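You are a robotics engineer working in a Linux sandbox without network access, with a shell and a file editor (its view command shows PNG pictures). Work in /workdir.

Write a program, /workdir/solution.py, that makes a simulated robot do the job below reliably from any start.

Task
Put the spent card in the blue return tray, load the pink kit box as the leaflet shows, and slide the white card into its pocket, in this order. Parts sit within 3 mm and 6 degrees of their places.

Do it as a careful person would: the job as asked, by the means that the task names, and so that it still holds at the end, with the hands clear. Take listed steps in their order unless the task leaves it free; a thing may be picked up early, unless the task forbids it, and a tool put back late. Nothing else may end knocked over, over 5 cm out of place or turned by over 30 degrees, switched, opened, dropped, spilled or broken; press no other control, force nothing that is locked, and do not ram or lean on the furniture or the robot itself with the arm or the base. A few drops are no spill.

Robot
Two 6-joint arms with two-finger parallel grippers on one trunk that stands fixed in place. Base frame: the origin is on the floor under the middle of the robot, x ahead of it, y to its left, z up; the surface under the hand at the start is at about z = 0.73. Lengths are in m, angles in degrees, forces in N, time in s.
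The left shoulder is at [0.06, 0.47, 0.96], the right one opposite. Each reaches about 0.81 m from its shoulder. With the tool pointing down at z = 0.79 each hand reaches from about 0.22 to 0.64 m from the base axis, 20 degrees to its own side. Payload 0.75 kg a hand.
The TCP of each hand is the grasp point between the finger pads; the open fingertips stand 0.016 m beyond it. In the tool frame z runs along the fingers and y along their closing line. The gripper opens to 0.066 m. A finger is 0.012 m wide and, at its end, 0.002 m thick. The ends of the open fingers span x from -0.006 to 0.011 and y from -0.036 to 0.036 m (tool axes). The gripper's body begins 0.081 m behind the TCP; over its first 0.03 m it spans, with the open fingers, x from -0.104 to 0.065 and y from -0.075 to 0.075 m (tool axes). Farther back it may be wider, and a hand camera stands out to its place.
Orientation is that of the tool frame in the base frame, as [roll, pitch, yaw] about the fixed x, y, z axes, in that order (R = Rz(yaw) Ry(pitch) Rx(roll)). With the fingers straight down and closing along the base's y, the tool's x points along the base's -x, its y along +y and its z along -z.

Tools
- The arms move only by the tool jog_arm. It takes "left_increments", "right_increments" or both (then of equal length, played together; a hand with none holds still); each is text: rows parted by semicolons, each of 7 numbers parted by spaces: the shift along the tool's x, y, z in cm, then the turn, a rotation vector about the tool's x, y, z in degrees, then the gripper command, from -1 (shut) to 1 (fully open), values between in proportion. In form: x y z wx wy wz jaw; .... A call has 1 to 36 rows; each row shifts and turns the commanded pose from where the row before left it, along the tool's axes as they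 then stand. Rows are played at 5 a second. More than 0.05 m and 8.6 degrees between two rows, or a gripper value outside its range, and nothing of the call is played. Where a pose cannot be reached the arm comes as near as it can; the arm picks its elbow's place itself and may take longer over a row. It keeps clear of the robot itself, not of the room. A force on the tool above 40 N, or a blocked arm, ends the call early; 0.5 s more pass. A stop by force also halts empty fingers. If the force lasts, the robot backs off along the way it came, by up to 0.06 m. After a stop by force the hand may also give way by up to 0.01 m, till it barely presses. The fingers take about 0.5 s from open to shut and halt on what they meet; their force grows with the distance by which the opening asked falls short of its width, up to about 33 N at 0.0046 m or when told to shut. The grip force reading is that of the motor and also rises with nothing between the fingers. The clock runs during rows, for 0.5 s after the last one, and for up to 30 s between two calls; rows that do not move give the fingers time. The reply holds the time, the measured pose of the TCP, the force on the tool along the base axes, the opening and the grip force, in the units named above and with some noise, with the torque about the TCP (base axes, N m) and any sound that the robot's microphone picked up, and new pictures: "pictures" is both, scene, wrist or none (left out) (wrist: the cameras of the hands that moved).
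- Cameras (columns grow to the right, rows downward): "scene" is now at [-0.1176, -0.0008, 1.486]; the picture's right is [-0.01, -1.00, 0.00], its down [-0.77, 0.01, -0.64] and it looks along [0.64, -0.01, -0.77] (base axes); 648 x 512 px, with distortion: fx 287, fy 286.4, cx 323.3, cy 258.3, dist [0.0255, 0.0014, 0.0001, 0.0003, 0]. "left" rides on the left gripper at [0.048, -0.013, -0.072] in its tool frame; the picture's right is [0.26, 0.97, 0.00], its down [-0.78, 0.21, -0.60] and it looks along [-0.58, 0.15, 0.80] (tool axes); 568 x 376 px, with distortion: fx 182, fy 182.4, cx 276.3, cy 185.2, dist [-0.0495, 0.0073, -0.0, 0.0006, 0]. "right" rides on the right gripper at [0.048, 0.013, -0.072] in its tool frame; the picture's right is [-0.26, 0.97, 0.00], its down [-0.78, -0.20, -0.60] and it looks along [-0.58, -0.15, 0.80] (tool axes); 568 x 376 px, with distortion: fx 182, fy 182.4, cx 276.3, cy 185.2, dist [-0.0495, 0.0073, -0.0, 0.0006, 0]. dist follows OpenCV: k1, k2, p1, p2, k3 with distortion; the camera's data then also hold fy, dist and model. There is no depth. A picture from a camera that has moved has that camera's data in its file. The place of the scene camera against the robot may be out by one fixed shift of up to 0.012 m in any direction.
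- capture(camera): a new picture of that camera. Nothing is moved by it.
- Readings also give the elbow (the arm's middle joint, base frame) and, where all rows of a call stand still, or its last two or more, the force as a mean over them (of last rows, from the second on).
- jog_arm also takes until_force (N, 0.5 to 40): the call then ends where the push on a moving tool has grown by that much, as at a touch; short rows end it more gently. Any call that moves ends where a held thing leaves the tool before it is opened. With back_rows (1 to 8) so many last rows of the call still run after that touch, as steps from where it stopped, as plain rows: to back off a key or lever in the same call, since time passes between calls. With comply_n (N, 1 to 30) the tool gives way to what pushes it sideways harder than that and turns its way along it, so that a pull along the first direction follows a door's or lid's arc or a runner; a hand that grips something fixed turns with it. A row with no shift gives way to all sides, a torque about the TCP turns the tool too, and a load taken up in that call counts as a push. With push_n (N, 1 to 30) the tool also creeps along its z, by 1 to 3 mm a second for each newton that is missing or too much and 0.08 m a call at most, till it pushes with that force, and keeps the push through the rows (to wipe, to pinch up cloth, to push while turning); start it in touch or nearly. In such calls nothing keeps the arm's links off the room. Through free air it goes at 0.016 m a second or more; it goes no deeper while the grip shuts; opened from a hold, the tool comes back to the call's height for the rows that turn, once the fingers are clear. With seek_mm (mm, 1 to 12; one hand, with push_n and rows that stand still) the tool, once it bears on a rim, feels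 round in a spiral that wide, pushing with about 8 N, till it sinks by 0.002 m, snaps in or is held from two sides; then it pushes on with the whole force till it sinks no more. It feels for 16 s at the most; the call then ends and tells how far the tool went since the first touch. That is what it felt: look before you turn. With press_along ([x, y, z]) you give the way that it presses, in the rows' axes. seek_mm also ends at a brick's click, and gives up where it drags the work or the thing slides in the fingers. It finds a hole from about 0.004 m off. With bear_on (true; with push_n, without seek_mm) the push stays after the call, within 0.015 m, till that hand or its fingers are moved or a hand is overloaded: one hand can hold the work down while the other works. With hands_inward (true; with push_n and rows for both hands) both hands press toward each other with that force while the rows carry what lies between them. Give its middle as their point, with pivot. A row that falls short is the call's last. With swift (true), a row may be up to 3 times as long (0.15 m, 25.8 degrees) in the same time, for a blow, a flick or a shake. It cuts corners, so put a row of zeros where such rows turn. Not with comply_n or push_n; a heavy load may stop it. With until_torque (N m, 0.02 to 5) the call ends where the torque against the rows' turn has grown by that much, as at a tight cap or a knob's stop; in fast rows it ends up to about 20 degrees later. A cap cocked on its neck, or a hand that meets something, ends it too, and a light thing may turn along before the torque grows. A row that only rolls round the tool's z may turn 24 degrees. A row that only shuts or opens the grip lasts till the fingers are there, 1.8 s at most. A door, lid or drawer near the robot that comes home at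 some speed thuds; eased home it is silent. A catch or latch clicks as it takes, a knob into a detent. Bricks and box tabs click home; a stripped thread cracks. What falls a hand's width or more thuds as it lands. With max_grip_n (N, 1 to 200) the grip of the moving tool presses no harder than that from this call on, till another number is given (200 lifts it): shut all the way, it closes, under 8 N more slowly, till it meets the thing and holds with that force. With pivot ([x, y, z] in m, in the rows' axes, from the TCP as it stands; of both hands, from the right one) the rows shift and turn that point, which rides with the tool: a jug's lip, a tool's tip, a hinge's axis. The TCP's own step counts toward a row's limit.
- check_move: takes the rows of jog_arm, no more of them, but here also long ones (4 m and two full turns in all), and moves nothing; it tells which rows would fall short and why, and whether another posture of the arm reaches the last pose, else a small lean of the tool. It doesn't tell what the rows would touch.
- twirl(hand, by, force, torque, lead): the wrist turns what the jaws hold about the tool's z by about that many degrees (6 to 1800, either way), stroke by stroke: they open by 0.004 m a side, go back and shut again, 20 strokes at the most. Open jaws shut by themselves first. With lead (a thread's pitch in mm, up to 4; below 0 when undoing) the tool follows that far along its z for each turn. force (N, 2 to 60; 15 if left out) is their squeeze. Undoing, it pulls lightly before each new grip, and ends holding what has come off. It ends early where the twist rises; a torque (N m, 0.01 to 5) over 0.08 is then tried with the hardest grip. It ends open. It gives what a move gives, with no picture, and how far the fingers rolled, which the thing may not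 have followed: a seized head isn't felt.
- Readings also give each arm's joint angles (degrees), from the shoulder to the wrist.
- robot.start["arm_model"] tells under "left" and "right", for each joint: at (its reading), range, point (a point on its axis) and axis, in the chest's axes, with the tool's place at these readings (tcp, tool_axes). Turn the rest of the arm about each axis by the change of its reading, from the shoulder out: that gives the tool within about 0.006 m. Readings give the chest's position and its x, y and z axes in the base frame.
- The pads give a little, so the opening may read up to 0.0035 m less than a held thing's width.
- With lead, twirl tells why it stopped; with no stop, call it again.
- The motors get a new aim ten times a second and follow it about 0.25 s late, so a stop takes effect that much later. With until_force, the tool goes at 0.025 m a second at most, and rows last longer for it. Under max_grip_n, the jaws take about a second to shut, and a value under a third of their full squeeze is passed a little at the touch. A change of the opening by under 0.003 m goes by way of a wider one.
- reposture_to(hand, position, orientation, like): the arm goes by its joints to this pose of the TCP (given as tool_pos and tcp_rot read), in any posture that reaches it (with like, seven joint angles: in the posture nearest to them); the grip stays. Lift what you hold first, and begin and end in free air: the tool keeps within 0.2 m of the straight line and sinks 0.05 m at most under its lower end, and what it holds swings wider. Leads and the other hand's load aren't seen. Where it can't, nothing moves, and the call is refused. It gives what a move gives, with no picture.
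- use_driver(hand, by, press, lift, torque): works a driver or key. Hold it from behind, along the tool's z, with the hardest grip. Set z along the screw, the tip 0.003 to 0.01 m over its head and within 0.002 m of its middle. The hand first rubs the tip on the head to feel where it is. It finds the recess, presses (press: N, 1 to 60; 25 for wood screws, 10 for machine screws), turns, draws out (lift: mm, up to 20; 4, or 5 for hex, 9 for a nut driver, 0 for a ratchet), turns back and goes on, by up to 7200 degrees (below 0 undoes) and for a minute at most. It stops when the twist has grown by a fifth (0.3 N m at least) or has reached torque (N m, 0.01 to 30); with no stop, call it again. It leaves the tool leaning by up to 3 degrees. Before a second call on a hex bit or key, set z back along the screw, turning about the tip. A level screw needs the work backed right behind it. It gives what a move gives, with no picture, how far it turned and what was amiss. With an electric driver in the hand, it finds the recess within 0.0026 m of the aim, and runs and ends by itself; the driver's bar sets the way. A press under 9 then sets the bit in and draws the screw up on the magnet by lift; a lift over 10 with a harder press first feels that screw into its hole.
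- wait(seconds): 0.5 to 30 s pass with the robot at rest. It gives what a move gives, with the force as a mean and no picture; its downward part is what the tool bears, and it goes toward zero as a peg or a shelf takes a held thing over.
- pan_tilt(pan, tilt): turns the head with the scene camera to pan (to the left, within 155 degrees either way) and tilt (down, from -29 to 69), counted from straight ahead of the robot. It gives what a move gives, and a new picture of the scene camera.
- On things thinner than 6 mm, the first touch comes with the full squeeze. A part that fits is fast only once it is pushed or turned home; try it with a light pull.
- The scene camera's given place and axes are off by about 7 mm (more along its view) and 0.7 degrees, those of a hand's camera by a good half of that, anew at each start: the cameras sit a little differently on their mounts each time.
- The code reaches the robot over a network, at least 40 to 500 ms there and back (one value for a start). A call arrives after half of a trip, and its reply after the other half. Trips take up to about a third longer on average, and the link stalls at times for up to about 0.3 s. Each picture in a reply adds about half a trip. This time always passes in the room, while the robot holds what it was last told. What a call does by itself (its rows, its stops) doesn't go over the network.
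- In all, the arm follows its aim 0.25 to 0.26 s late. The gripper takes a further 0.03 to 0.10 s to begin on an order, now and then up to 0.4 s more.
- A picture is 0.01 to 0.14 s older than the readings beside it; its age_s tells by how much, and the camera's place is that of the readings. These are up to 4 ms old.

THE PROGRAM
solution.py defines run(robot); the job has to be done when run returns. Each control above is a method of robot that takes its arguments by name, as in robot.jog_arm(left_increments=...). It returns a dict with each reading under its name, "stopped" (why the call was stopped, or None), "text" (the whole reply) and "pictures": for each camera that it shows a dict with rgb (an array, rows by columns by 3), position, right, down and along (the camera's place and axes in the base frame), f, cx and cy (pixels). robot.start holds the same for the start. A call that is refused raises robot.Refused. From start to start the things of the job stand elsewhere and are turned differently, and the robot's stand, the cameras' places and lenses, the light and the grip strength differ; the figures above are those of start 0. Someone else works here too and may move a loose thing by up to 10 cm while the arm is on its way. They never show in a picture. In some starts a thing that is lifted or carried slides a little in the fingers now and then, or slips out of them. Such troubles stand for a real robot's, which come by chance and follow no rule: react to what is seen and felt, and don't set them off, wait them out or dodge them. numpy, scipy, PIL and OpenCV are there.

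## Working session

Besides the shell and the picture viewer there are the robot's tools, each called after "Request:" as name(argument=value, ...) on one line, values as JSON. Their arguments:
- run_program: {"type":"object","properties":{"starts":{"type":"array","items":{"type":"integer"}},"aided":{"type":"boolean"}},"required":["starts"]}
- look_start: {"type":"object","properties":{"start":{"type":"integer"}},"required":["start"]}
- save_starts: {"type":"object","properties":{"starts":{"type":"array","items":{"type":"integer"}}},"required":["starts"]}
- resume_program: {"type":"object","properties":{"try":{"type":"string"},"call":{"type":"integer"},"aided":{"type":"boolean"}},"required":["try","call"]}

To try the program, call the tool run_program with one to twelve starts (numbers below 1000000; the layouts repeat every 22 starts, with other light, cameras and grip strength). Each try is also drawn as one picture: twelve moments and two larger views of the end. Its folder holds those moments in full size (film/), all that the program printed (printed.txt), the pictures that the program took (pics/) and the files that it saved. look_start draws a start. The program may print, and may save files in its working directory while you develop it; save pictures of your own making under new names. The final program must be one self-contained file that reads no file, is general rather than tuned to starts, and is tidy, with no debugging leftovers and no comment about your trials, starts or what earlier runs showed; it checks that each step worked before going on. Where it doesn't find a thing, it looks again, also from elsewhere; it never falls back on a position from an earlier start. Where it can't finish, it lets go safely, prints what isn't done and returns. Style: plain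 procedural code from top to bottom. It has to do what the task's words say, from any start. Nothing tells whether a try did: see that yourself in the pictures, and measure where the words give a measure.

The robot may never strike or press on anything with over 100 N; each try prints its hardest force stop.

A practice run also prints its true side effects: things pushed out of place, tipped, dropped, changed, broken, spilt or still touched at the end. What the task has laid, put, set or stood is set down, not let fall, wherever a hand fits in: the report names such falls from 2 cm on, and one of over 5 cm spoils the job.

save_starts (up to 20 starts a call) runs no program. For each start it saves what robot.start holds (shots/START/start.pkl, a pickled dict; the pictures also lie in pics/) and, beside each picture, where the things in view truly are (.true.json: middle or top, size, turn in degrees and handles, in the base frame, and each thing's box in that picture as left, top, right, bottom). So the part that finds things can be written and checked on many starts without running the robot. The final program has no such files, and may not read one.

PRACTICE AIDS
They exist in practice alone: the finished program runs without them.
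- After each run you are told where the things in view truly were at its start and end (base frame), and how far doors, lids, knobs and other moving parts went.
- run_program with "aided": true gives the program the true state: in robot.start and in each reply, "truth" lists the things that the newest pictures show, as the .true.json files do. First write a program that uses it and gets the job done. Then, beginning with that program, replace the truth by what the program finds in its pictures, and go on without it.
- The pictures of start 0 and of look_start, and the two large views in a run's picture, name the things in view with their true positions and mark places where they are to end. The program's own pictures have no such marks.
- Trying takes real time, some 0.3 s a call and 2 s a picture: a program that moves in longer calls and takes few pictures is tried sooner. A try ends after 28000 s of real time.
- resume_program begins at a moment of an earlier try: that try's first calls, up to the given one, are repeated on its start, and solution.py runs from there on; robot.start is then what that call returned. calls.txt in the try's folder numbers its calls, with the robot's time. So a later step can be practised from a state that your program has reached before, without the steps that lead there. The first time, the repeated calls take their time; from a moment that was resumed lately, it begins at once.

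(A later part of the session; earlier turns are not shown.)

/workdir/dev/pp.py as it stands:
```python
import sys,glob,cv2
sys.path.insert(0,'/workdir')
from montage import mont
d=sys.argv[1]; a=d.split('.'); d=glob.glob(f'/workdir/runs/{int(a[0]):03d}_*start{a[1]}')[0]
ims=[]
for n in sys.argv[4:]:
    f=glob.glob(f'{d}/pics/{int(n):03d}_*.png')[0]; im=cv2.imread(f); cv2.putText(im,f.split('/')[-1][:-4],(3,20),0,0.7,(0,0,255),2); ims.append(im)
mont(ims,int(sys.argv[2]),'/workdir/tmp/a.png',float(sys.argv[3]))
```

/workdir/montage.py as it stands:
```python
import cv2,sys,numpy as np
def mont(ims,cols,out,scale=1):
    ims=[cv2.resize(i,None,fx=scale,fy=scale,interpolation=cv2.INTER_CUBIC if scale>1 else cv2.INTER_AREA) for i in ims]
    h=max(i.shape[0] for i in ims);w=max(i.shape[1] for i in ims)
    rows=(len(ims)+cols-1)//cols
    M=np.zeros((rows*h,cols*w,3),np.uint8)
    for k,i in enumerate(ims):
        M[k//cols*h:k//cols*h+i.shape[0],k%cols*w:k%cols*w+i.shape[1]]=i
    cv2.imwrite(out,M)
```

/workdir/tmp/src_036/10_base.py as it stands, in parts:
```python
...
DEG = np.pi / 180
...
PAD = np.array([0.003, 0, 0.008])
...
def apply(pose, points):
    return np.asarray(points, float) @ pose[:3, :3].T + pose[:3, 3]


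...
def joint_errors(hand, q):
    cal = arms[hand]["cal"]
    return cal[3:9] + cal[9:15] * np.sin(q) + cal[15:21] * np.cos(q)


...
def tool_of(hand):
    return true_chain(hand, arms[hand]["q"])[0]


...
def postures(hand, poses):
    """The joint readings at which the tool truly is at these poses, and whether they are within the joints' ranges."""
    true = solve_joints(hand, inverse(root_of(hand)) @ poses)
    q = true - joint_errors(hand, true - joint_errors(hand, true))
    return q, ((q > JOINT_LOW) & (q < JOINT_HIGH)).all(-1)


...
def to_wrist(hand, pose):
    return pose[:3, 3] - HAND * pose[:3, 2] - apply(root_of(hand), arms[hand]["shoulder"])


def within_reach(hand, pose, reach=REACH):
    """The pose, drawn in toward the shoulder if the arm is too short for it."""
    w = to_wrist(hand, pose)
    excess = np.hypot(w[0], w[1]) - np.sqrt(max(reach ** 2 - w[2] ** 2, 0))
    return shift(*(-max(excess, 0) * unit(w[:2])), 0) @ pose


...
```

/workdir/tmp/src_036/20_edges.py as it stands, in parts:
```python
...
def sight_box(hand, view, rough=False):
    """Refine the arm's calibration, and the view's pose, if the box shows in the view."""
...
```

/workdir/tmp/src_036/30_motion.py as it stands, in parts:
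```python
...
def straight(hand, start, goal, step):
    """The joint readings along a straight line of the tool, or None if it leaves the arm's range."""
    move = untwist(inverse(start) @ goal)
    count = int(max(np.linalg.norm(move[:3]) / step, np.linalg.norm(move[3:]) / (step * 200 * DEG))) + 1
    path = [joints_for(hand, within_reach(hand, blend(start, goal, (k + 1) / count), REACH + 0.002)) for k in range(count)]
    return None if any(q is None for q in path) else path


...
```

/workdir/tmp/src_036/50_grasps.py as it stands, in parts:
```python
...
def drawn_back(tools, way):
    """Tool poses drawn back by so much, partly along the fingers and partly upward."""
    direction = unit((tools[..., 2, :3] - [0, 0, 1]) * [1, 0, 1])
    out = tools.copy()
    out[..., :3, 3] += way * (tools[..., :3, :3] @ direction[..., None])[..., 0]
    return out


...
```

Request:
run_program(starts=[184,190,191,192,193,194,195,196,197,198,199,200])

```text
start 184: the program ran to its end; ended at 910 s after 543 calls; force stops 0; side effects: none; picture: runs/036_start184/film.png
truly, at the start (base frame, m): spent card middle [0.368, -0.05, 0.907], turned -90.0 degrees; blue return tray top [0.632, -0.448, 0.733], turned -73.0 degrees; divider middle [0.498, 0.348, 0.786], turned -68.0 degrees; divider middle [0.517, 0.302, 0.786], turned -68.0 degrees; flanged pin middle [0.301, -0.35, 0.755], turned 136.0 degrees; flanged pin middle [0.302, -0.136, 0.755], turned -30.0 degrees; flanged pin middle [0.327, -0.574, 0.755], turned -142.0 degrees; hex stopper middle [0.415, -0.353, 0.751], turned -72.0 degrees; hex stopper middle [0.401, -0.508, 0.751], turned 7.0 degrees; hex stopper middle [0.295, -0.234, 0.747], turned 9.0 degrees; bump stop middle [0.454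, -0.415, 0.757], turned -160.0 degrees; bump stop middle [0.411, -0.278, 0.753], turned -94.0 degrees; order card middle [0.535, 0.255, 0.775], turned 22.0 degrees; kit box middle [0.514, -0.05, 0.844], turned -90.0 degrees; picking tray middle [0.424, -0.419, 0.735], turned -89.0 degrees
truly, at the end (base frame, m): spent card middle [0.635, -0.442, 0.735], turned 107.0 degrees; blue return tray top [0.632, -0.448, 0.733], turned -73.0 degrees; divider middle [0.522, 0.007, 0.852], turned -90.0 degrees; divider middle [0.522, -0.103, 0.852], turned 90.0 degrees; flanged pin middle [0.521, 0.063, 0.849], turned 65.0 degrees; flanged pin middle [0.592, 0.062, 0.849], turned 10.0 degrees; flanged pin middle [0.452, 0.063, 0.849], turned -124.0 degrees; hex stopper middle [0.592, -0.048, 0.844], turned -90.0 degrees; hex stopper middle [0.522, -0.048, 0.844], turned -30.0 degrees; hex stopper middle [0.452, -0.048, 0.844], turned -150.0 degrees; bump stop middle [0.561, -0.158, 0.847], turned -160.0 degrees; bump stop middle [0.482, -0.158, 0.847], turned 97.0 degrees; order card middle [0.368, -0.048, 0.907], turned -90.0 degrees; picking tray middle [0.424, -0.419, 0.735], turned -89.0 degrees; slotted stand middle [0.517, 0.302, 0.745], turned -68.0 degrees
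Setback: the white card does not show in the left hand.
Setback: the white card does not show in the left hand.
The job is done.

start 190: the program ran to its end; ended at 1039 s after 544 calls; force stops 0; side effects: none; picture: runs/036_start190/film.png
truly, at the start (base frame, m): spent card middle [0.418, 0.0, 0.907], turned -90.0 degrees; blue return tray top [0.665, -0.378, 0.733], turned -89.0 degrees; divider middle [0.447, 0.425, 0.786], turned -78.0 degrees; divider middle [0.457, 0.376, 0.786], turned -78.0 degrees; flanged pin middle [0.35, -0.032, 0.755], turned -67.0 degrees; flanged pin middle [0.344, -0.153, 0.755], turned 134.0 degrees; flanged pin middle [0.541, -0.347, 0.759], turned 42.0 degrees; hex stopper middle [0.437, -0.234, 0.747], turned -61.0 degrees; hex stopper middle [0.396, -0.367, 0.751], turned -139.0 degrees; hex stopper middle [0.367, -0.515, 0.747], turned -65.0 degrees; bump stop middle [0.552, -0.503, 0.753], turned 166.0 degrees; bump stop middle [0.313, -0.398, 0.753], turned -68.0 degrees; order card middle [0.468, 0.326, 0.775], turned 12.0 degrees; kit box middle [0.564, 0.0, 0.844], turned -90.0 degrees; picking tray middle [0.47, -0.365, 0.735], turned -90.0 degrees; return tray middle [0.665, -0.378, 0.752], turned -89.0 degrees
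truly, at the end (base frame, m): spent card middle [0.68, -0.377, 0.735], turned -89.0 degrees; blue return tray top [0.665, -0.378, 0.733], turned -89.0 degrees; divider middle [0.571, 0.056, 0.852], turned 90.0 degrees; divider middle [0.571, -0.054, 0.852], turned 90.0 degrees; flanged pin middle [0.57, 0.11, 0.849], turned -20.0 degrees; flanged pin middle [0.641, 0.111, 0.849], turned -166.0 degrees; flanged pin middle [0.502, 0.111, 0.849], turned 143.0 degrees; hex stopper middle [0.571, 0.001, 0.844], turned -89.0 degrees; hex stopper middle [0.641, 0.001, 0.844], turned 150.0 degrees; hex stopper middle [0.501, 0.001, 0.844], turned 90.0 degrees; bump stop middle [0.611, -0.108, 0.847], turned 117.0 degrees; bump stop middle [0.531, -0.109, 0.847], turned -108.0 degrees; order card middle [0.416, 0.0, 0.907], turned -90.0 degrees; slotted stand middle [0.457, 0.376, 0.745], turned -78.0 degrees; picking tray middle [0.47, -0.365, 0.735], turned -90.0 degrees
The job is done.

start 191: the program ran to its end; ended at 963 s after 559 calls; force stops 0; side effects: none; picture: runs/036_start191/film.png
truly, at the start (base frame, m): spent card middle [0.418, 0.0, 0.907], turned -90.0 degrees; blue return tray top [0.653, -0.377, 0.733], turned -87.0 degrees; divider middle [0.544, 0.443, 0.786], turned -75.0 degrees; divider middle [0.557, 0.395, 0.786], turned -75.0 degrees; flanged pin middle [0.351, -0.198, 0.755], turned 111.0 degrees; flanged pin middle [0.488, -0.529, 0.755], turned 84.0 degrees; flanged pin middle [0.525, -0.233, 0.755], turned 113.0 degrees; hex stopper middle [0.341, -0.253, 0.747], turned 64.0 degrees; hex stopper middle [0.492, -0.4, 0.751], turned -56.0 degrees; hex stopper middle [0.409, -0.351, 0.751], turned 34.0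 degrees; bump stop middle [0.343, -0.417, 0.753], turned -69.0 degrees; bump stop middle [0.336, -0.525, 0.753], turned 36.0 degrees; order card middle [0.571, 0.346, 0.775], turned 15.0 degrees; kit box middle [0.564, 0.0, 0.844], turned -90.0 degrees; picking tray middle [0.47, -0.365, 0.735], turned -90.0 degrees; return tray middle [0.653, -0.377, 0.752], turned -87.0 degrees
truly, at the end (base frame, m): spent card middle [0.66, -0.371, 0.735], turned 91.0 degrees; blue return tray top [0.651, -0.377, 0.733], turned -86.0 degrees; divider middle [0.57, 0.056, 0.852], turned -90.0 degrees; divider middle [0.57, -0.055, 0.852], turned 90.0 degrees; flanged pin middle [0.501, 0.112, 0.849], turned 180.0 degrees; flanged pin middle [0.64, 0.11, 0.849], turned -138.0 degrees; flanged pin middle [0.571, 0.11, 0.849], turned 123.0 degrees; hex stopper middle [0.501, 0.001, 0.844], turned 31.0 degrees; hex stopper middle [0.641, 0.001, 0.844], turned -150.0 degrees; hex stopper middle [0.571, 0.001, 0.844], turned -30.0 degrees; bump stop middle [0.61, -0.11, 0.847], turned -179.0 degrees; bump stop middle [0.531, -0.109, 0.847], turned 6.0 degrees; order card middle [0.416, 0.001, 0.907], turned -90.0 degrees; picking tray middle [0.47, -0.365, 0.735], turned -90.0 degrees; slotted stand middle [0.557, 0.396, 0.745], turned -75.0 degrees
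The job is done.

start 192: the program ran to its end; ended at 1175 s after 609 calls; force stops 0; side effects: none; picture: runs/036_start192/film.png
truly, at the start (base frame, m): spent card middle [0.368, 0.1, 0.907], turned -90.0 degrees; blue return tray top [0.67, -0.278, 0.733], turned -62.0 degrees; divider middle [0.553, 0.498, 0.786], turned -63.0 degrees; divider middle [0.576, 0.453, 0.786], turned -63.0 degrees; flanged pin middle [0.301, -0.169, 0.755], turned 43.0 degrees; flanged pin middle [0.408, -0.226, 0.759], turned 20.0 degrees; flanged pin middle [0.476, -0.282, 0.759], turned 150.0 degrees; hex stopper middle [0.319, -0.412, 0.747], turned -169.0 degrees; hex stopper middle [0.288, -0.116, 0.747], turned 6.0 degrees; hex stopper middle [0.405, -0.421, 0.747], turned -30.0 degrees; bump stop middle [0.378, -0.138, 0.755], turned -108.0 degrees; bump stop middle [0.279, -0.29, 0.753], turned 134.0 degrees; order card middle [0.599, 0.408, 0.775], turned 27.0 degrees; kit box middle [0.514, 0.1, 0.844], turned -90.0 degrees; picking tray middle [0.42, -0.265, 0.735], turned -90.0 degrees; slotted stand middle [0.576, 0.453, 0.745], turned -63.0 degrees
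truly, at the end (base frame, m): spent card middle [0.677, -0.272, 0.735], turned 115.0 degrees; blue return tray top [0.67, -0.278, 0.733], turned -62.0 degrees; divider middle [0.522, 0.155, 0.852], turned -90.0 degrees; divider middle [0.523, 0.046, 0.852], turned -90.0 degrees; flanged pin middle [0.452, 0.211, 0.849], turned -24.0 degrees; flanged pin middle [0.523, 0.21, 0.849], turned 29.0 degrees; flanged pin middle [0.592, 0.21, 0.849], turned 173.0 degrees; hex stopper middle [0.452, 0.1, 0.844], turned -32.0 degrees; hex stopper middle [0.592, 0.1, 0.844], turned 30.0 degrees; hex stopper middle [0.521, 0.1, 0.844], turned -90.0 degrees; bump stop middle [0.562, -0.01, 0.847], turned -98.0 degrees; bump stop middle [0.482, -0.009, 0.847], turned 4.0 degrees; order card middle [0.367, 0.101, 0.907], turned -90.0 degrees; picking tray middle [0.42, -0.265, 0.735], turned -90.0 degrees; slotted stand middle [0.576, 0.453, 0.745], turned -63.0 degrees
Setback: the pin is not where it was.
The job is done.

start 193: the program ran to its end; ended at 1066 s after 581 calls; force stops 0; side effects: none; picture: runs/036_start193/film.png
truly, at the start (base frame, m): spent card middle [0.418, 0.0, 0.907], turned -90.0 degrees; blue return tray top [0.667, -0.385, 0.733], turned -78.0 degrees; divider middle [0.525, 0.376, 0.786], turned -107.0 degrees; divider middle [0.511, 0.328, 0.786], turned -107.0 degrees; flanged pin middle [0.365, -0.236, 0.755], turned 118.0 degrees; flanged pin middle [0.341, -0.44, 0.755], turned 6.0 degrees; flanged pin middle [0.339, -0.326, 0.755], turned -82.0 degrees; hex stopper middle [0.511, -0.532, 0.747], turned -115.0 degrees; hex stopper middle [0.428, -0.378, 0.751], turned -56.0 degrees; hex stopper middle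 [0.461, -0.237, 0.747], turned 47.0 degrees; bump stop middle [0.346, -0.145, 0.753], turned 141.0 degrees; bump stop middle [0.512, -0.312, 0.757], turned -8.0 degrees; order card middle [0.496, 0.279, 0.775], turned -17.0 degrees; picking tray middle [0.47, -0.365, 0.735], turned -90.0 degrees; kit box middle [0.564, 0.0, 0.844], turned -90.0 degrees; return tray middle [0.667, -0.385, 0.752], turned -78.0 degrees
truly, at the end (base frame, m): spent card middle [0.673, -0.382, 0.735], turned 99.0 degrees; blue return tray top [0.665, -0.384, 0.733], turned -77.0 degrees; divider middle [0.569, 0.055, 0.852], turned -90.0 degrees; divider middle [0.571, -0.055, 0.852], turned 90.0 degrees; flanged pin middle [0.639, 0.11, 0.849], turned 166.0 degrees; flanged pin middle [0.501, 0.109, 0.849], turned -95.0 degrees; flanged pin middle [0.57, 0.111, 0.849], turned 66.0 degrees; hex stopper middle [0.64, 0.0, 0.844], turned 30.0 degrees; hex stopper middle [0.571, 0.0, 0.844], turned 30.0 degrees; hex stopper middle [0.5, 0.001, 0.844], turned 31.0 degrees; bump stop middle [0.61, -0.11, 0.847], turned 142.0 degrees; bump stop middle [0.531, -0.109, 0.847], turned 32.0 degrees; order card middle [0.415, 0.0, 0.907], turned -90.0 degrees; picking tray middle [0.47, -0.365, 0.735], turned -90.0 degrees; slotted stand middle [0.511, 0.328, 0.745], turned -107.0 degrees
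Setback: the right arm stopped in row 13 (right hand): the held thing left the tool; the commanded pose is now the measured one.
The job is done.

start 194: the program ran to its end; ended at 1060 s after 637 calls; force stops 0; side effects: none; picture: runs/036_start194/film.png
truly, at the start (base frame, m): spent card middle [0.468, 0.05, 0.907], turned -90.0 degrees; blue return tray top [0.697, -0.295, 0.733], turned -89.0 degrees; divider middle [0.56, 0.473, 0.786], turned -60.0 degrees; divider middle [0.585, 0.43, 0.786], turned -60.0 degrees; flanged pin middle [0.678, -0.473, 0.755], turned 12.0 degrees; flanged pin middle [0.454, -0.382, 0.759], turned 109.0 degrees; flanged pin middle [0.44, -0.478, 0.755], turned 85.0 degrees; hex stopper middle [0.406, -0.06, 0.747], turned 155.0 degrees; hex stopper middle [0.537, -0.227, 0.751], turned 125.0 degrees; hex stopper middle [0.583, -0.308, 0.751], turned 27.0 degrees; bump stop middle [0.388, -0.225, 0.753], turned 4.0 degrees; bump stop middle [0.368, -0.357, 0.753], turned 88.0 degrees; order card middle [0.61, 0.386, 0.775], turned 30.0 degrees; scrap tray middle [0.565, 0.875, 0.752], turned -90.0 degrees; picking tray middle [0.52, -0.315, 0.735], turned -90.0 degrees; slotted stand middle [0.585, 0.43, 0.745], turned -60.0 degrees
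truly, at the end (base frame, m): spent card middle [0.706, -0.305, 0.735], turned -92.0 degrees; blue return tray top [0.691, -0.298, 0.733], turned -92.0 degrees; divider middle [0.623, 0.103, 0.852], turned -90.0 degrees; divider middle [0.622, -0.006, 0.852], turned 90.0 degrees; flanged pin middle [0.692, 0.159, 0.849], turned 80.0 degrees; flanged pin middle [0.621, 0.158, 0.849], turned 108.0 degrees; flanged pin middle [0.552, 0.159, 0.849], turned -152.0 degrees; hex stopper middle [0.692, 0.048, 0.844], turned 150.0 degrees; hex stopper middle [0.621, 0.049, 0.844], turned 89.0 degrees; hex stopper middle [0.551, 0.05, 0.844], turned 90.0 degrees; bump stop middle [0.66, -0.061, 0.847], turned -88.0 degrees; bump stop middle [0.582, -0.06, 0.847], turned 46.0 degrees; order card middle [0.466, 0.049, 0.907], turned -90.0 degrees; picking tray middle [0.52, -0.315, 0.735], turned -90.0 degrees; slotted stand middle [0.585, 0.43, 0.745], turned -60.0 degrees
The job is done.

start 195: the program ran to its end; ended at 768 s after 323 calls; force stops 0; side effects: none; picture: runs/036_start195/film.png
truly, at the start (base frame, m): spent card middle [0.468, 0.0, 0.907], turned -90.0 degrees; blue return tray top [0.723, -0.372, 0.733], turned -102.0 degrees; divider middle [0.626, 0.356, 0.786], turned -85.0 degrees; divider middle [0.63, 0.307, 0.786], turned -85.0 degrees; flanged pin middle [0.414, -0.158, 0.755], turned -39.0 degrees; flanged pin middle [0.508, -0.427, 0.759], turned -157.0 degrees; flanged pin middle [0.373, -0.307, 0.755], turned -32.0 degrees; hex stopper middle [0.56, -0.237, 0.747], turned 128.0 degrees; hex stopper middle [0.41, -0.513, 0.747], turned -24.0 degrees; hex stopper middle [0.555, -0.365, 0.751], turned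 -37.0 degrees; bump stop middle [0.488, -0.305, 0.757], turned 156.0 degrees; bump stop middle [0.476, -0.537, 0.753], turned -4.0 degrees; order card middle [0.635, 0.256, 0.775], turned 5.0 degrees; kit box middle [0.614, 0.0, 0.844], turned -90.0 degrees; picking tray middle [0.52, -0.365, 0.735], turned -90.0 degrees
truly, at the end (base frame, m): spent card middle [0.739, -0.367, 0.735], turned -102.0 degrees; blue return tray top [0.725, -0.372, 0.733], turned -102.0 degrees; divider middle [0.626, 0.356, 0.786], turned -85.0 degrees; divider middle [0.63, 0.307, 0.786], turned -85.0 degrees; flanged pin middle [0.551, 0.11, 0.849], turned -137.0 degrees; flanged pin middle [0.69, 0.109, 0.849], turned -30.0 degrees; flanged pin middle [0.621, 0.11, 0.849], turned 129.0 degrees; hex stopper middle [0.56, -0.237, 0.747], turned 128.0 degrees; hex stopper middle [0.41, -0.513, 0.747], turned -24.0 degrees; hex stopper middle [0.691, 0.0, 0.844], turned -90.0 degrees; bump stop middle [0.488, -0.305, 0.757], turned 156.0 degrees; bump stop middle [0.476, -0.537, 0.753], turned -4.0 degrees; order card middle [0.635, 0.256, 0.775], turned 5.0 degrees; picking tray middle [0.52, -0.365, 0.735], turned -90.0 degrees
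Setback: the right arm does not reach.
Setback: the right arm does not reach.
Setback: no hand can bring the stopper to its place.
Setback: no hand can bring the stopper to its place.
Setback: no hand can bring the stopper to its place.
Setback: no hand can bring the stopper to its place.
Setback: no hand can bring the stopper to its place.
Setback: no hand can bring the stopper to its place.
Setback: no hand can bring the stopper to its place.
Giving up: the stopper does not get to its place.
Not in place: stopper, stopper, stopper, bump stop, bump stop, divider, divider, white card.

start 196: the program ran to its end; ended at 994 s after 657 calls; force stops 0; side effects: none; picture: runs/036_start196/film.png
truly, at the start (base frame, m): spent card middle [0.368, 0.05, 0.907], turned -90.0 degrees; blue return tray top [0.632, -0.324, 0.733], turned -105.0 degrees; divider middle [0.516, 0.489, 0.786], turned -89.0 degrees; divider middle [0.517, 0.439, 0.786], turned -89.0 degrees; flanged pin middle [0.36, -0.388, 0.759], turned 151.0 degrees; flanged pin middle [0.353, -0.228, 0.759], turned 82.0 degrees; flanged pin middle [0.499, -0.361, 0.759], turned 23.0 degrees; hex stopper middle [0.293, -0.37, 0.747], turned 95.0 degrees; hex stopper middle [0.292, -0.466, 0.747], turned 20.0 degrees; hex stopper middle [0.29, -0.209, 0.747], turned -153.0 degrees; bump stop middle [0.291, -0.01, 0.753], turned -172.0 degrees; bump stop middle [0.286, -0.098, 0.753], turned 58.0 degrees; order card middle [0.518, 0.388, 0.775], turned 1.0 degrees; kit box middle [0.514, 0.05, 0.844], turned -90.0 degrees; picking tray middle [0.428, -0.307, 0.735], turned -89.0 degrees
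truly, at the end (base frame, m): spent card middle [0.643, -0.325, 0.735], turned -105.0 degrees; blue return tray top [0.63, -0.324, 0.733], turned -106.0 degrees; divider middle [0.524, 0.105, 0.852], turned -89.0 degrees; divider middle [0.525, -0.006, 0.852], turned 91.0 degrees; flanged pin middle [0.454, 0.159, 0.849], turned -90.0 degrees; flanged pin middle [0.523, 0.159, 0.849], turned 93.0 degrees; flanged pin middle [0.594, 0.16, 0.849], turned 94.0 degrees; hex stopper middle [0.455, 0.049, 0.844], turned -149.0 degrees; hex stopper middle [0.525, 0.049, 0.844], turned -30.0 degrees; hex stopper middle [0.595, 0.051, 0.844], turned 91.0 degrees; bump stop middle [0.487, -0.061, 0.847], turned 118.0 degrees; bump stop middle [0.567, -0.059, 0.847], turned 98.0 degrees; order card middle [0.37, 0.047, 0.907], turned -89.0 degrees; slotted stand middle [0.517, 0.439, 0.745], turned -89.0 degrees; picking tray middle [0.429, -0.307, 0.735], turned -89.0 degrees
Setback: the white card has turned in the fingers.
The job is done.

start 197: the program ran to its end; ended at 1264 s after 746 calls; force stops 0; side effects: none; picture: runs/036_start197/film.png
truly, at the start (base frame, m): spent card middle [0.418, 0.0, 0.907], turned -90.0 degrees; blue return tray top [0.683, -0.371, 0.733], turned -93.0 degrees; divider middle [0.603, 0.392, 0.786], turned -123.0 degrees; divider middle [0.576, 0.35, 0.786], turned -123.0 degrees; flanged pin middle [0.333, -0.229, 0.755], turned -128.0 degrees; flanged pin middle [0.36, -0.018, 0.755], turned -177.0 degrees; flanged pin middle [0.413, -0.437, 0.759], turned 75.0 degrees; hex stopper middle [0.346, -0.402, 0.747], turned 126.0 degrees; hex stopper middle [0.398, -0.24, 0.751], turned 105.0 degrees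; hex stopper middle [0.549, -0.541, 0.747], turned 80.0 degrees; bump stop middle [0.449, -0.513, 0.753], turned -14.0 degrees; bump stop middle [0.365, -0.535, 0.753], turned 108.0 degrees; order card middle [0.548, 0.308, 0.775], turned -33.0 degrees; kit box middle [0.564, 0.0, 0.844], turned -90.0 degrees
truly, at the end (base frame, m): spent card middle [0.695, -0.374, 0.735], turned -91.0 degrees; blue return tray top [0.683, -0.372, 0.733], turned -93.0 degrees; divider middle [0.575, -0.053, 0.852], turned 90.0 degrees; divider middle [0.573, 0.057, 0.852], turned -90.0 degrees; flanged pin middle [0.502, 0.111, 0.849], turned 62.0 degrees; flanged pin middle [0.642, 0.112, 0.849], turned 163.0 degrees; flanged pin middle [0.572, 0.111, 0.849], turned 127.0 degrees; hex stopper middle [0.503, 0.002, 0.844], turned -89.0 degrees; hex stopper middle [0.574, 0.001, 0.844], turned 30.0 degrees; hex stopper middle [0.644, 0.002, 0.844], turned 30.0 degrees; bump stop middle [0.613, -0.108, 0.847], turned -84.0 degrees; bump stop middle [0.534, -0.108, 0.847], turned 118.0 degrees; order card middle [0.418, 0.001, 0.907], turned -90.0 degrees; picking tray middle [0.47, -0.365, 0.735], turned -90.0 degrees; slotted stand middle [0.576, 0.35, 0.745], turned -123.0 degrees
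Setback: the bump stop does not go in.
Setback: the bump stop does not go in.
The job is done.

start 198: the program ran to its end; ended at 1050 s after 646 calls; force stops 0; side effects: none; picture: runs/036_start198/film.png
truly, at the start (base frame, m): spent card middle [0.418, 0.0, 0.907], turned -90.0 degrees; blue return tray top [0.713, -0.406, 0.733], turned -120.0 degrees; divider middle [0.481, 0.429, 0.786], turned -94.0 degrees; divider middle [0.478, 0.38, 0.786], turned -94.0 degrees; flanged pin middle [0.416, -0.317, 0.759], turned 167.0 degrees; flanged pin middle [0.411, -0.538, 0.755], turned -26.0 degrees; flanged pin middle [0.519, -0.343, 0.759], turned 34.0 degrees; hex stopper middle [0.451, -0.393, 0.751], turned -12.0 degrees; hex stopper middle [0.477, -0.23, 0.747], turned 169.0 degrees; hex stopper middle [0.337, -0.468, 0.747], turned 5.0 degrees; bump stop middle [0.351, -0.205, 0.753], turned 24.0 degrees; bump stop middle [0.325, -0.342, 0.753], turned 66.0 degrees; order card middle [0.474, 0.329, 0.775], turned -4.0 degrees; kit box middle [0.564, 0.0, 0.844], turned -90.0 degrees
truly, at the end (base frame, m): spent card middle [0.718, -0.412, 0.735], turned -116.0 degrees; blue return tray top [0.713, -0.406, 0.733], turned -120.0 degrees; divider middle [0.571, 0.056, 0.852], turned -90.0 degrees; divider middle [0.573, -0.052, 0.852], turned 90.0 degrees; flanged pin middle [0.57, 0.111, 0.849], turned -43.0 degrees; flanged pin middle [0.501, 0.112, 0.849], turned 13.0 degrees; flanged pin middle [0.641, 0.112, 0.849], turned -176.0 degrees; hex stopper middle [0.642, 0.001, 0.844], turned -90.0 degrees; hex stopper middle [0.572, 0.002, 0.844], turned 151.0 degrees; hex stopper middle [0.503, 0.001, 0.844],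 turned 150.0 degrees; bump stop middle [0.612, -0.109, 0.847], turned 23.0 degrees; bump stop middle [0.532, -0.11, 0.847], turned 176.0 degrees; order card middle [0.417, -0.001, 0.907], turned -90.0 degrees; slotted stand middle [0.478, 0.38, 0.745], turned -94.0 degrees; picking tray middle [0.47, -0.365, 0.735], turned -90.0 degrees
Setback: the pin is not where it was.
Setback: the stopper does not go in.
The job is done.

start 199: the program ran to its end; ended at 929 s after 531 calls; force stops 0; side effects: none; picture: runs/036_start199/film.png
truly, at the start (base frame, m): spent card middle [0.368, 0.05, 0.907], turned -90.0 degrees; blue return tray top [0.656, -0.356, 0.733], turned -68.0 degrees; divider middle [0.588, 0.488, 0.786], turned -105.0 degrees; divider middle [0.575, 0.44, 0.786], turned -105.0 degrees; flanged pin middle [0.428, -0.252, 0.759], turned -105.0 degrees; flanged pin middle [0.501, -0.46, 0.755], turned -17.0 degrees; flanged pin middle [0.265, -0.214, 0.755], turned -135.0 degrees; hex stopper middle [0.294, -0.277, 0.747], turned 42.0 degrees; hex stopper middle [0.407, -0.482, 0.747], turned 119.0 degrees; hex stopper middle [0.361, -0.265, 0.751], turned 126.0 degrees; bump stop middle [0.302, -0.119, 0.753], turned -41.0 degrees; bump stop middle [0.29, -0.41, 0.753], turned -39.0 degrees; order card middle [0.562, 0.391, 0.775], turned -15.0 degrees; kit box middle [0.514, 0.05, 0.844], turned -90.0 degrees; picking tray middle [0.42, -0.315, 0.735], turned -90.0 degrees
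truly, at the end (base frame, m): spent card middle [0.665, -0.352, 0.735], turned 112.0 degrees; blue return tray top [0.653, -0.354, 0.733], turned -67.0 degrees; divider middle [0.522, -0.004, 0.852], turned -90.0 degrees; divider middle [0.521, 0.106, 0.852], turned -90.0 degrees; flanged pin middle [0.45, 0.161, 0.849], turned 95.0 degrees; flanged pin middle [0.521, 0.16, 0.849], turned 123.0 degrees; flanged pin middle [0.589, 0.161, 0.849], turned -24.0 degrees; hex stopper middle [0.45, 0.05, 0.844], turned 150.0 degrees; hex stopper middle [0.591, 0.051, 0.844], turned -90.0 degrees; hex stopper middle [0.521, 0.051, 0.844], turned -151.0 degrees; bump stop middle [0.561, -0.06, 0.847], turned -30.0 degrees; bump stop middle [0.48, -0.059, 0.847], turned 92.0 degrees; order card middle [0.366, 0.049, 0.907], turned -90.0 degrees; picking tray middle [0.42, -0.315, 0.735], turned -90.0 degrees; slotted stand middle [0.575, 0.44, 0.745], turned -105.0 degrees
The job is done.

start 200: the program ran to its end; ended at 915 s after 507 calls; force stops 0; side effects: none; picture: runs/036_start200/film.png
truly, at the start (base frame, m): spent card middle [0.418, -0.05, 0.907], turned -90.0 degrees; blue return tray top [0.717, -0.439, 0.733], turned -94.0 degrees; divider middle [0.578, 0.378, 0.786], turned -88.0 degrees; divider middle [0.579, 0.328, 0.786], turned -88.0 degrees; flanged pin middle [0.414, -0.354, 0.759], turned 142.0 degrees; flanged pin middle [0.371, -0.575, 0.755], turned 108.0 degrees; flanged pin middle [0.51, -0.563, 0.755], turned -133.0 degrees; hex stopper middle [0.321, -0.473, 0.747], turned -3.0 degrees; hex stopper middle [0.343, -0.254, 0.747], turned 119.0 degrees; hex stopper middle [0.492, -0.377, 0.751], turned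 -160.0 degrees; bump stop middle [0.425, -0.485, 0.757], turned 2.0 degrees; bump stop middle [0.325, -0.388, 0.753], turned 171.0 degrees; order card middle [0.581, 0.277, 0.775], turned 2.0 degrees; scrap tray middle [0.515, 0.775, 0.752], turned -90.0 degrees; picking tray middle [0.47, -0.415, 0.735], turned -90.0 degrees; kit box middle [0.564, -0.05, 0.844], turned -90.0 degrees
truly, at the end (base frame, m): spent card middle [0.728, -0.437, 0.735], turned -95.0 degrees; blue return tray top [0.717, -0.439, 0.733], turned -94.0 degrees; divider middle [0.571, 0.007, 0.852], turned -90.0 degrees; divider middle [0.57, -0.104, 0.852], turned 90.0 degrees; flanged pin middle [0.571, 0.062, 0.849], turned 82.0 degrees; flanged pin middle [0.501, 0.061, 0.849], turned 128.0 degrees; flanged pin middle [0.641, 0.062, 0.849], turned -35.0 degrees; hex stopper middle [0.502, -0.049, 0.844], turned 150.0 degrees; hex stopper middle [0.571, -0.048, 0.844], turned -150.0 degrees; hex stopper middle [0.642, -0.048, 0.844], turned 150.0 degrees; bump stop middle [0.612, -0.158, 0.847], turned -38.0 degrees; bump stop middle [0.532, -0.158, 0.847], turned -170.0 degrees; order card middle [0.416, -0.05, 0.907], turned -90.0 degrees; picking tray middle [0.47, -0.415, 0.735], turned -90.0 degrees
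The job is done.
```

```bash
cd /workdir; tail -32 runs/036_start195/calls.txt | tr '\n' ';'; echo; ls runs/036_start195/pics | grep png | tail -14 | tr '\n' ' '; N=$(ls runs/036_start195/pics | grep png | tail -6 | cut -d_ -f1 | tr '\n' ' '); python3 dev/pp.py 36.195 3 0.9 $N; grep -n "def within_reach" -A14 src/10_base.py; grep -n "def joints_for" -B32 -A10 src/10_base.py
```

```text
292 593.7 s capture;293 595.0 s jog_arm;294 595.0 s capture;295 631.0 s jog_arm;296 631.0 s capture;297 636.7 s jog_arm;298 636.7 s capture;299 642.4 s jog_arm;300 647.8 s jog_arm;301 647.8 s capture;302 649.9 s jog_arm;303 649.9 s capture;304 656.0 s jog_arm;305 662.0 s jog_arm;306 662.0 s capture;307 663.3 s jog_arm;308 663.4 s capture;309 699.4 s jog_arm;310 699.5 s capture;311 705.1 s jog_arm;312 705.1 s capture;313 710.6 s jog_arm;314 716.0 s jog_arm;315 716.1 s capture;316 718.1 s jog_arm;317 718.2 s capture;318 724.4 s jog_arm;319 730.4 s jog_arm;320 730.5 s capture;321 731.7 s jog_arm;322 731.8 s capture;323 767.8 s jog_arm;
335_left.png 337_left.png 340_scene.png 342_left.png 345_right.png 347_right.png 350_left.png 352_left.png 355_scene.png 357_left.png 360_right.png 362_right.png 365_left.png 367_left.png 201:def within_reach(hand, pose, reach=REACH):
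202-    """The pose, drawn in toward the shoulder if the arm is too short for it."""
203-    w = to_wrist(hand, pose)
204-    excess = np.hypot(w[0], w[1]) - np.sqrt(max(reach ** 2 - w[2] ** 2, 0))
205-    return shift(*(-max(excess, 0) * unit(w[:2])), 0) @ pose
206-
207-
208-def heading_to(hand, point):
209-    w = np.asarray(point[:2]) - apply(root_of(hand), arms[hand]["shoulder"])[:2]
210-    return np.arctan2(w[1], w[0]) / DEG
211-
212-
213-# ---------------------------------------------------------------- readings
214-
215-def read_pose(reply, hand):
160-    return np.stack([waist, lift, bend + crook, np.arctan2(aside[2], -up[2]), np.arccos(np.clip(ahead[2], -1, 1)),
161-                     np.arctan2(ahead[1], -ahead[0])], -1)
162-
163-
164-def root_of(hand):
165-    return shift(*arms[hand]["cal"][:3]) @ world["base"]
166-
167-
168-def joint_errors(hand, q):
169-    cal = arms[hand]["cal"]
170-    return cal[3:9] + cal[9:15] * np.sin(q) + cal[15:21] * np.cos(q)
171-
172-
173-def true_chain(hand, q):
174-    return chain(hand, q + joint_errors(hand, q), root_of(hand))
175-
176-
177-def tool_of(hand):
178-    return true_chain(hand, arms[hand]["q"])[0]
179-
180-
181-def mount_of(hand):
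182-    return twist(arms[hand]["cal"][21:]) @ arms[hand]["mount"]
183-
184-
185-def postures(hand, poses):
186-    """The joint readings at which the tool truly is at these poses, and whether they are within the joints' ranges."""
187-    true = solve_joints(hand, inverse(root_of(hand)) @ poses)
188-    q = true - joint_errors(hand, true - joint_errors(hand, true))
189-    return q, ((q > JOINT_LOW) & (q < JOINT_HIGH)).all(-1)
190-
191-
192:def joints_for(hand, pose):
193-    q, reached = postures(hand, pose)
194-    return q if reached else None
195-
196-
197-def to_wrist(hand, pose):
198-    return pose[:3, 3] - HAND * pose[:3, 2] - apply(root_of(hand), arms[hand]["shoulder"])
199-
200-
201-def within_reach(hand, pose, reach=REACH):
202-    """The pose, drawn in toward the shoulder if the arm is too short for it."""
```

View /workdir/tmp/a.png

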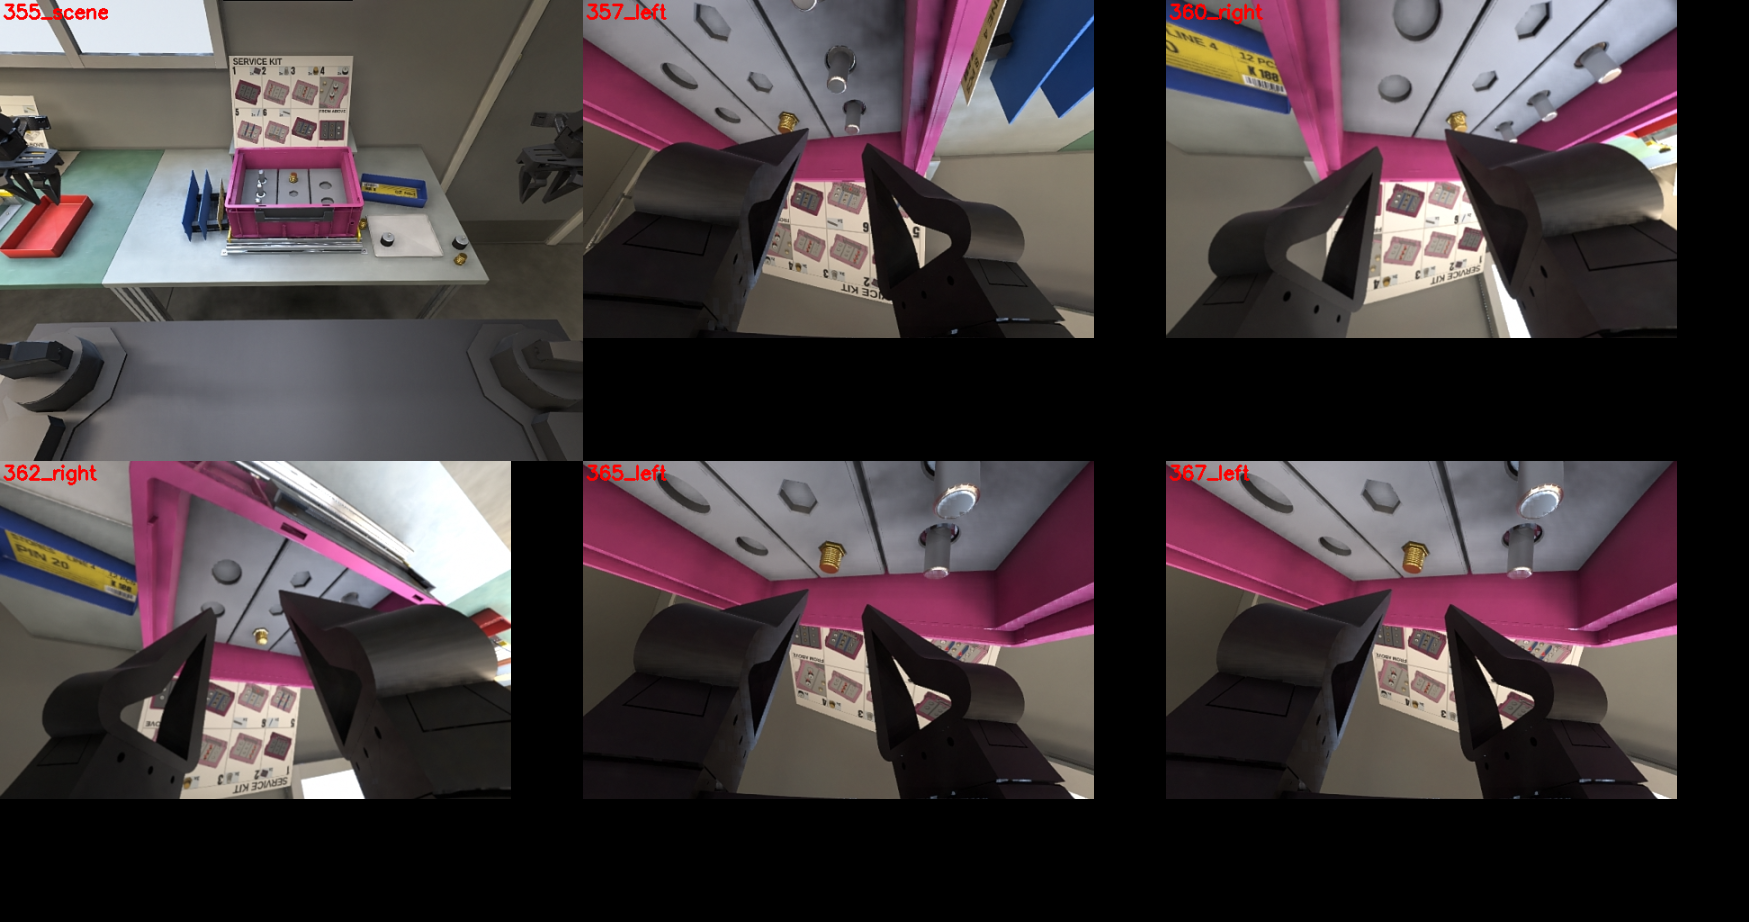

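```bash
cd /workdir; export OPENBLAS_NUM_THREADS=1; cat dev/rp.py | head -40; sed -n 140,162p src/10_base.py; ls runs/036_start195/pics | grep png | awk -F_ '$1>=235 && $1<=335' | tr '\n' ' '
```

```text
"""replay the pictures of a final-build try through the calibration"""
import sys,json; sys.path.insert(0,'/workdir/dev')
from off import *
a=sys.argv[1].split('.'); d=glob.glob(f'/workdir/runs/{int(a[0]):03d}_*start{a[1]}')[0]
M=pickle.load(open('/workdir/tmp/mounts.pkl','rb'))
def pic(f):
    p=json.load(open(f[:-4]+'.json')); p['rgb']=cv2.imread(f)[:,:,::-1].copy(); return p
F=sorted(glob.glob(d+'/pics/*.png'))[5:]
class R:
    def pan_tilt(s,**k): return dict(pictures=dict(scene=pic(F[0])))
    def capture(s,camera): return dict(pictures={camera:s.p})
r=R(); S.world.update(robot=r,base=np.eye(4),unseen=0)
for h in HANDS: S.arms[h]=dict(shoulder=np.array([0.06,0.47*SIDE[h],0.96]),mount=M[h],cal=np.zeros(27),prior=np.zeros(27),doubt=np.diag(CAL_SPREAD**2),sights=[],settled=False,held=None,width=OPEN,q=np.zeros(6))
find_box(); print(S.fmt(inverse(S.world['base'])))
for h in HANDS: S.arms[h]['q']=joints_for(h,home_pose(h))
n={h:0 for h in HANDS}; fg={h:0 for h in HANDS}; lo=int(sys.argv[2]); hi=int(sys.argv[3]); C0={}
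for f in F[1:]:
    k,h=f.split('/')[-1][:-4].split('_'); k=int(k); r.p=pic(f)
    if k>hi: break
    if h=='scene':
        if k>=lo:
            v=as_view(r.p,S.world['head']); g=max((fit([v],box_edges,shift(x,0,0),spread_of((20,20,.01),(.01,.01,3)),(6,4,3,2)) for x in (0,-.01)),key=lambda f:f['good']); print(k,'scene',S.fmt(g['pose']),g['share'])
        continue
    arm=S.arms[h]; arm['q']=solve_joints(h,camera_pose(r.p)@inverse(M[h])); v=hand_view(h)
    if n[h]<6:
        if fg[h]<2: fg[h]+=sight_fingers(h,v); v['pose']=tool_of(h)@mount_of(h)
        sight_box(h,v,rough=n[h]<3); n[h]+=1
        if n[h]==6: arm['settled']=True; calibrate(h); C0[h]=arm['cal'].copy()
        continue
    for s in finger_solids(.02): blank(v,v['free'],apply(inverse(mount_of(h)),s))
    if k>=lo:
        keep=arm['cal']; arm['cal']=C0[h]; v0=dict(v,pose=tool_of(h)@mount_of(h)); tip=apply(tool_of(h),PAD); arm['cal']=keep
        g=max((fit([v0],box_edges,shift(x,y,0),spread_of(20,4),(8,4,2.5,2)) for x,y in ((0,0),(-.008,0),(-.016,0),(.008,0),(0,.008),(0,-.008))),key=lambda f:f['good'])
    sight_box(h,v)
    if k>=lo: print(k,h[0],'raw box shift at tip',(apply(g['pose'],tip)-tip)*1e3,g['good'],'%.2f'%g['share'],'| tip true',apply(inverse(g['pose']),tip)*1e3,'believed',apply(tool_of(h),PAD)*1e3,S.world['res'][:3] if S.world['res'][0]=='nobox' else S.world['res'][:2])
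    return roll @ shift(HAND, 0, 0) @ turn("y", 90), (waist, upper, elbow, fore, wrist, roll)


def joint_twists(frames, about):
    """How each joint shifts the point `about` and turns it, as columns."""
    axes = np.array([f[:3, k] for f, k in zip(frames, (2, 1, 1, 0, 1, 0))])
    return np.vstack([np.cross(axes, about - np.array([f[:3, 3] for f in frames])).T, axes.T])


def solve_joints(hand, poses):
    """The joint angles of tool poses in the robot's frame; not numbers beyond the arm's reach."""
    x, y, z = np.moveaxis(poses[..., :3, 3] - HAND * poses[..., :3, 2] - arms[hand]["shoulder"], -1, 0)
    upper, crook = np.linalg.norm(UPPER_ARM), np.arctan2(UPPER_ARM[0], UPPER_ARM[2])
    cos_bend = (x * x + y * y + z * z - upper ** 2 - FOREARM ** 2) / (2 * upper * FOREARM)
    bend, waist = np.arccos(np.where(np.abs(cos_bend) <= 1, cos_bend, np.nan)), np.arctan2(y, x)
    lift = np.arctan2(np.hypot(x, y), z) - crook - np.arctan2(FOREARM * np.sin(bend), upper + FOREARM * cos_bend)
    ahead, aside, up = np.moveaxis(poses[..., :3, :3], (-2, -1), (0, 1))
    ahead, aside = ahead * np.cos(waist) + aside * np.sin(waist), aside * np.cos(waist) - ahead * np.sin(waist)
    c, s = np.cos(lift + bend + crook), np.sin(lift + bend + crook)
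    ahead, up = ahead * s + up * c, up * s - ahead * c
    return np.stack([waist, lift, bend + crook, np.arctan2(aside[2], -up[2]), np.arccos(np.clip(ahead[2], -1, 1)),
                     np.arctan2(ahead[1], -ahead[0])], -1)

235_left.png 239_left.png 241_left.png 245_left.png 248_right.png 249_left.png 250_right.png 253_left.png 254_right.png 257_left.png 258_right.png 260_left.png 261_right.png 266_left.png 267_right.png 270_left.png 271_right.png 274_left.png 275_right.png 278_left.png 279_right.png 284_right.png 286_right.png 291_right.png 295_right.png 297_right.png 300_right.png 304_right.png 306_right.png 308_scene.png 310_left.png 313_right.png 315_right.png 319_left.png 321_left.png 324_scene.png 326_left.png 329_right.png 331_right.png 335_left.png 
```

```bash
cd /workdir; export OPENBLAS_NUM_THREADS=1; python3 - <<'E'
s=open('dev/rp.py').read()
i=s.index("    if k>=lo:\n        keep")
s=s[:i]+'''    sight_box(h,v)
    if k>=lo:
        t=tool_of(h); print(k,h[0],'q',(arm['q']/DEG).round(1),'err',(joint_errors(h,arm['q'])/DEG).round(1),'reach %.4f'%np.linalg.norm(to_wrist(h,t)),'tip',(apply(t,PAD)*1e3).round(1))
        g=within_reach(h,drawn_back(t,0.04)); print('    back',(postures(h,g)[0]/DEG).round(1), straight(h,t,g,0.008) is not None)
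'''
s=s.replace("        if k>=lo:\n            v=as_view","        if 0:\n            v=as_view")
open('dev/rq.py','w').write(s)
E
timeout 300 python3 dev/rq.py 36.195 284 322 2>&1 | tail -30; python3 dev/pp.py 36.195 3 0.8 291 295 297 300 304 306
```

```text
(613.5 -9.5 730.0 | yaw 0.3 lean 0.0)
284 r q [ -10.1   54.8   70.8   53.9   81.  -128.9] err [ 0.7 -0.2  0.6 -0.   1.  -0. ] reach 0.5240 tip [ -59.8 -388.5   63.1]
    back [ -12.1   51.5   69.7   52.5   84.9 -126.3] True
286 r q [  -9.6   53.3   76.3   57.1   76.9 -130.3] err [ 0.7 -0.2  0.7 -0.   1.  -0. ] reach 0.5090 tip [ -65.7 -378.8   56.7]
    back [ -11.7   49.6   75.8   55.3   80.6 -127.7] True
291 r q [  -8.2   52.6   77.4   58.3   75.4 -130.7] err [ 0.7 -0.2  0.7 -0.   1.  -0. ] reach 0.5058 tip [ -65.1 -366.1   58.2]
    back [ -10.4   48.8   77.2   56.4   79.  -128.1] True
295 r q [ 35.9  63.6  37.2  12.   14.6 -14.4] err [ 0.4  0.   0.7 -0.1  0.7 -0.1] reach 0.5896 tip [ 61.4  -5.1 159.7]
    back [ 35.9  53.9  49.8  14.9  11.9 -17.5] True
297 r q [ 35.9  65.5  36.9  13.5  13.  -16.1] err [ 0.4  0.1  0.6 -0.1  0.5 -0.2] reach 0.5900 tip [ 61.2  -4.7 141.1]
    back [ 35.9  55.5  50.2  18.1   9.8 -20.8] True
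300 r q [ 36.1  66.7  36.8  12.8  11.2 -15.1] err [ 0.3  0.1  0.7 -0.1  0.5 -0.2] reach 0.5901 tip [ 62.2  -3.7 131.1]
    back [ 36.   56.5  50.6  18.6   7.7 -21. ] False
304 r q [ 35.9  58.8  45.9  14.1  12.3 -15.8] err [ 0.1  0.1  0.7 -0.1  0.4 -0.2] reach 0.5772 tip [ 48.2 -13.6 158.6]
    back [ 35.8  50.4  55.8  16.2  11.  -18. ] True
306 r q [36.2 63.9 34.9  6.4 22.5 -8.8] err [-0.1  0.1  0.6 -0.1  0.6 -0.2] reach 0.5923 tip [ 52.1  -8.8 148.6]
    back [36.2 54.5 46.8  7.3 20.  -9.7] True
310 l q [-33.2  44.8  43.7   3.   63.7  -0.5] err [ 1.6 -0.4  0.2 -3.3 -1.9  0.4] reach 0.5814 tip [-17.5 123.3 229.7]
    back [-33.2  42.2  41.2   3.   68.9  -0.5] True
313 r q [32.5 39.5 52.4  0.  56.5  0. ] err [ 0.3  0.4  0.3 -0.   0.7 -0.2] reach 0.5668 tip [ -18.5 -124.5  234.3]
    back [32.5 36.5 50.3  0.  61.6  0. ] True
315 r q [37.8 33.5 55.6  0.2 74.3 -0.1] err [ 0.3  0.3  0.4 -0.   0.7 -0.2] reach 0.5603 tip [-109.2 -120.1  251.6]
    back [37.8 32.8 49.3  0.2 81.3 -0.1] True
319 l q [-37.   50.3  45.    3.   41.9  -0.1] err [ 1.6 -0.4  0.2 -3.3 -1.9  0.4] reach 0.5795 tip [  5.3  52.9 201.8]
    back [-37.   44.6  48.6   3.   44.   -0.1] True
321 l q [-37.   50.3  45.    2.8  41.9  -0. ] err [ 1.5 -0.4  0.2 -3.3 -1.9  0.4] reach 0.5795 tip [  5.3  52.1 202.4]
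    back [-37.   44.6  48.6   2.8  44.   -0. ] True
```

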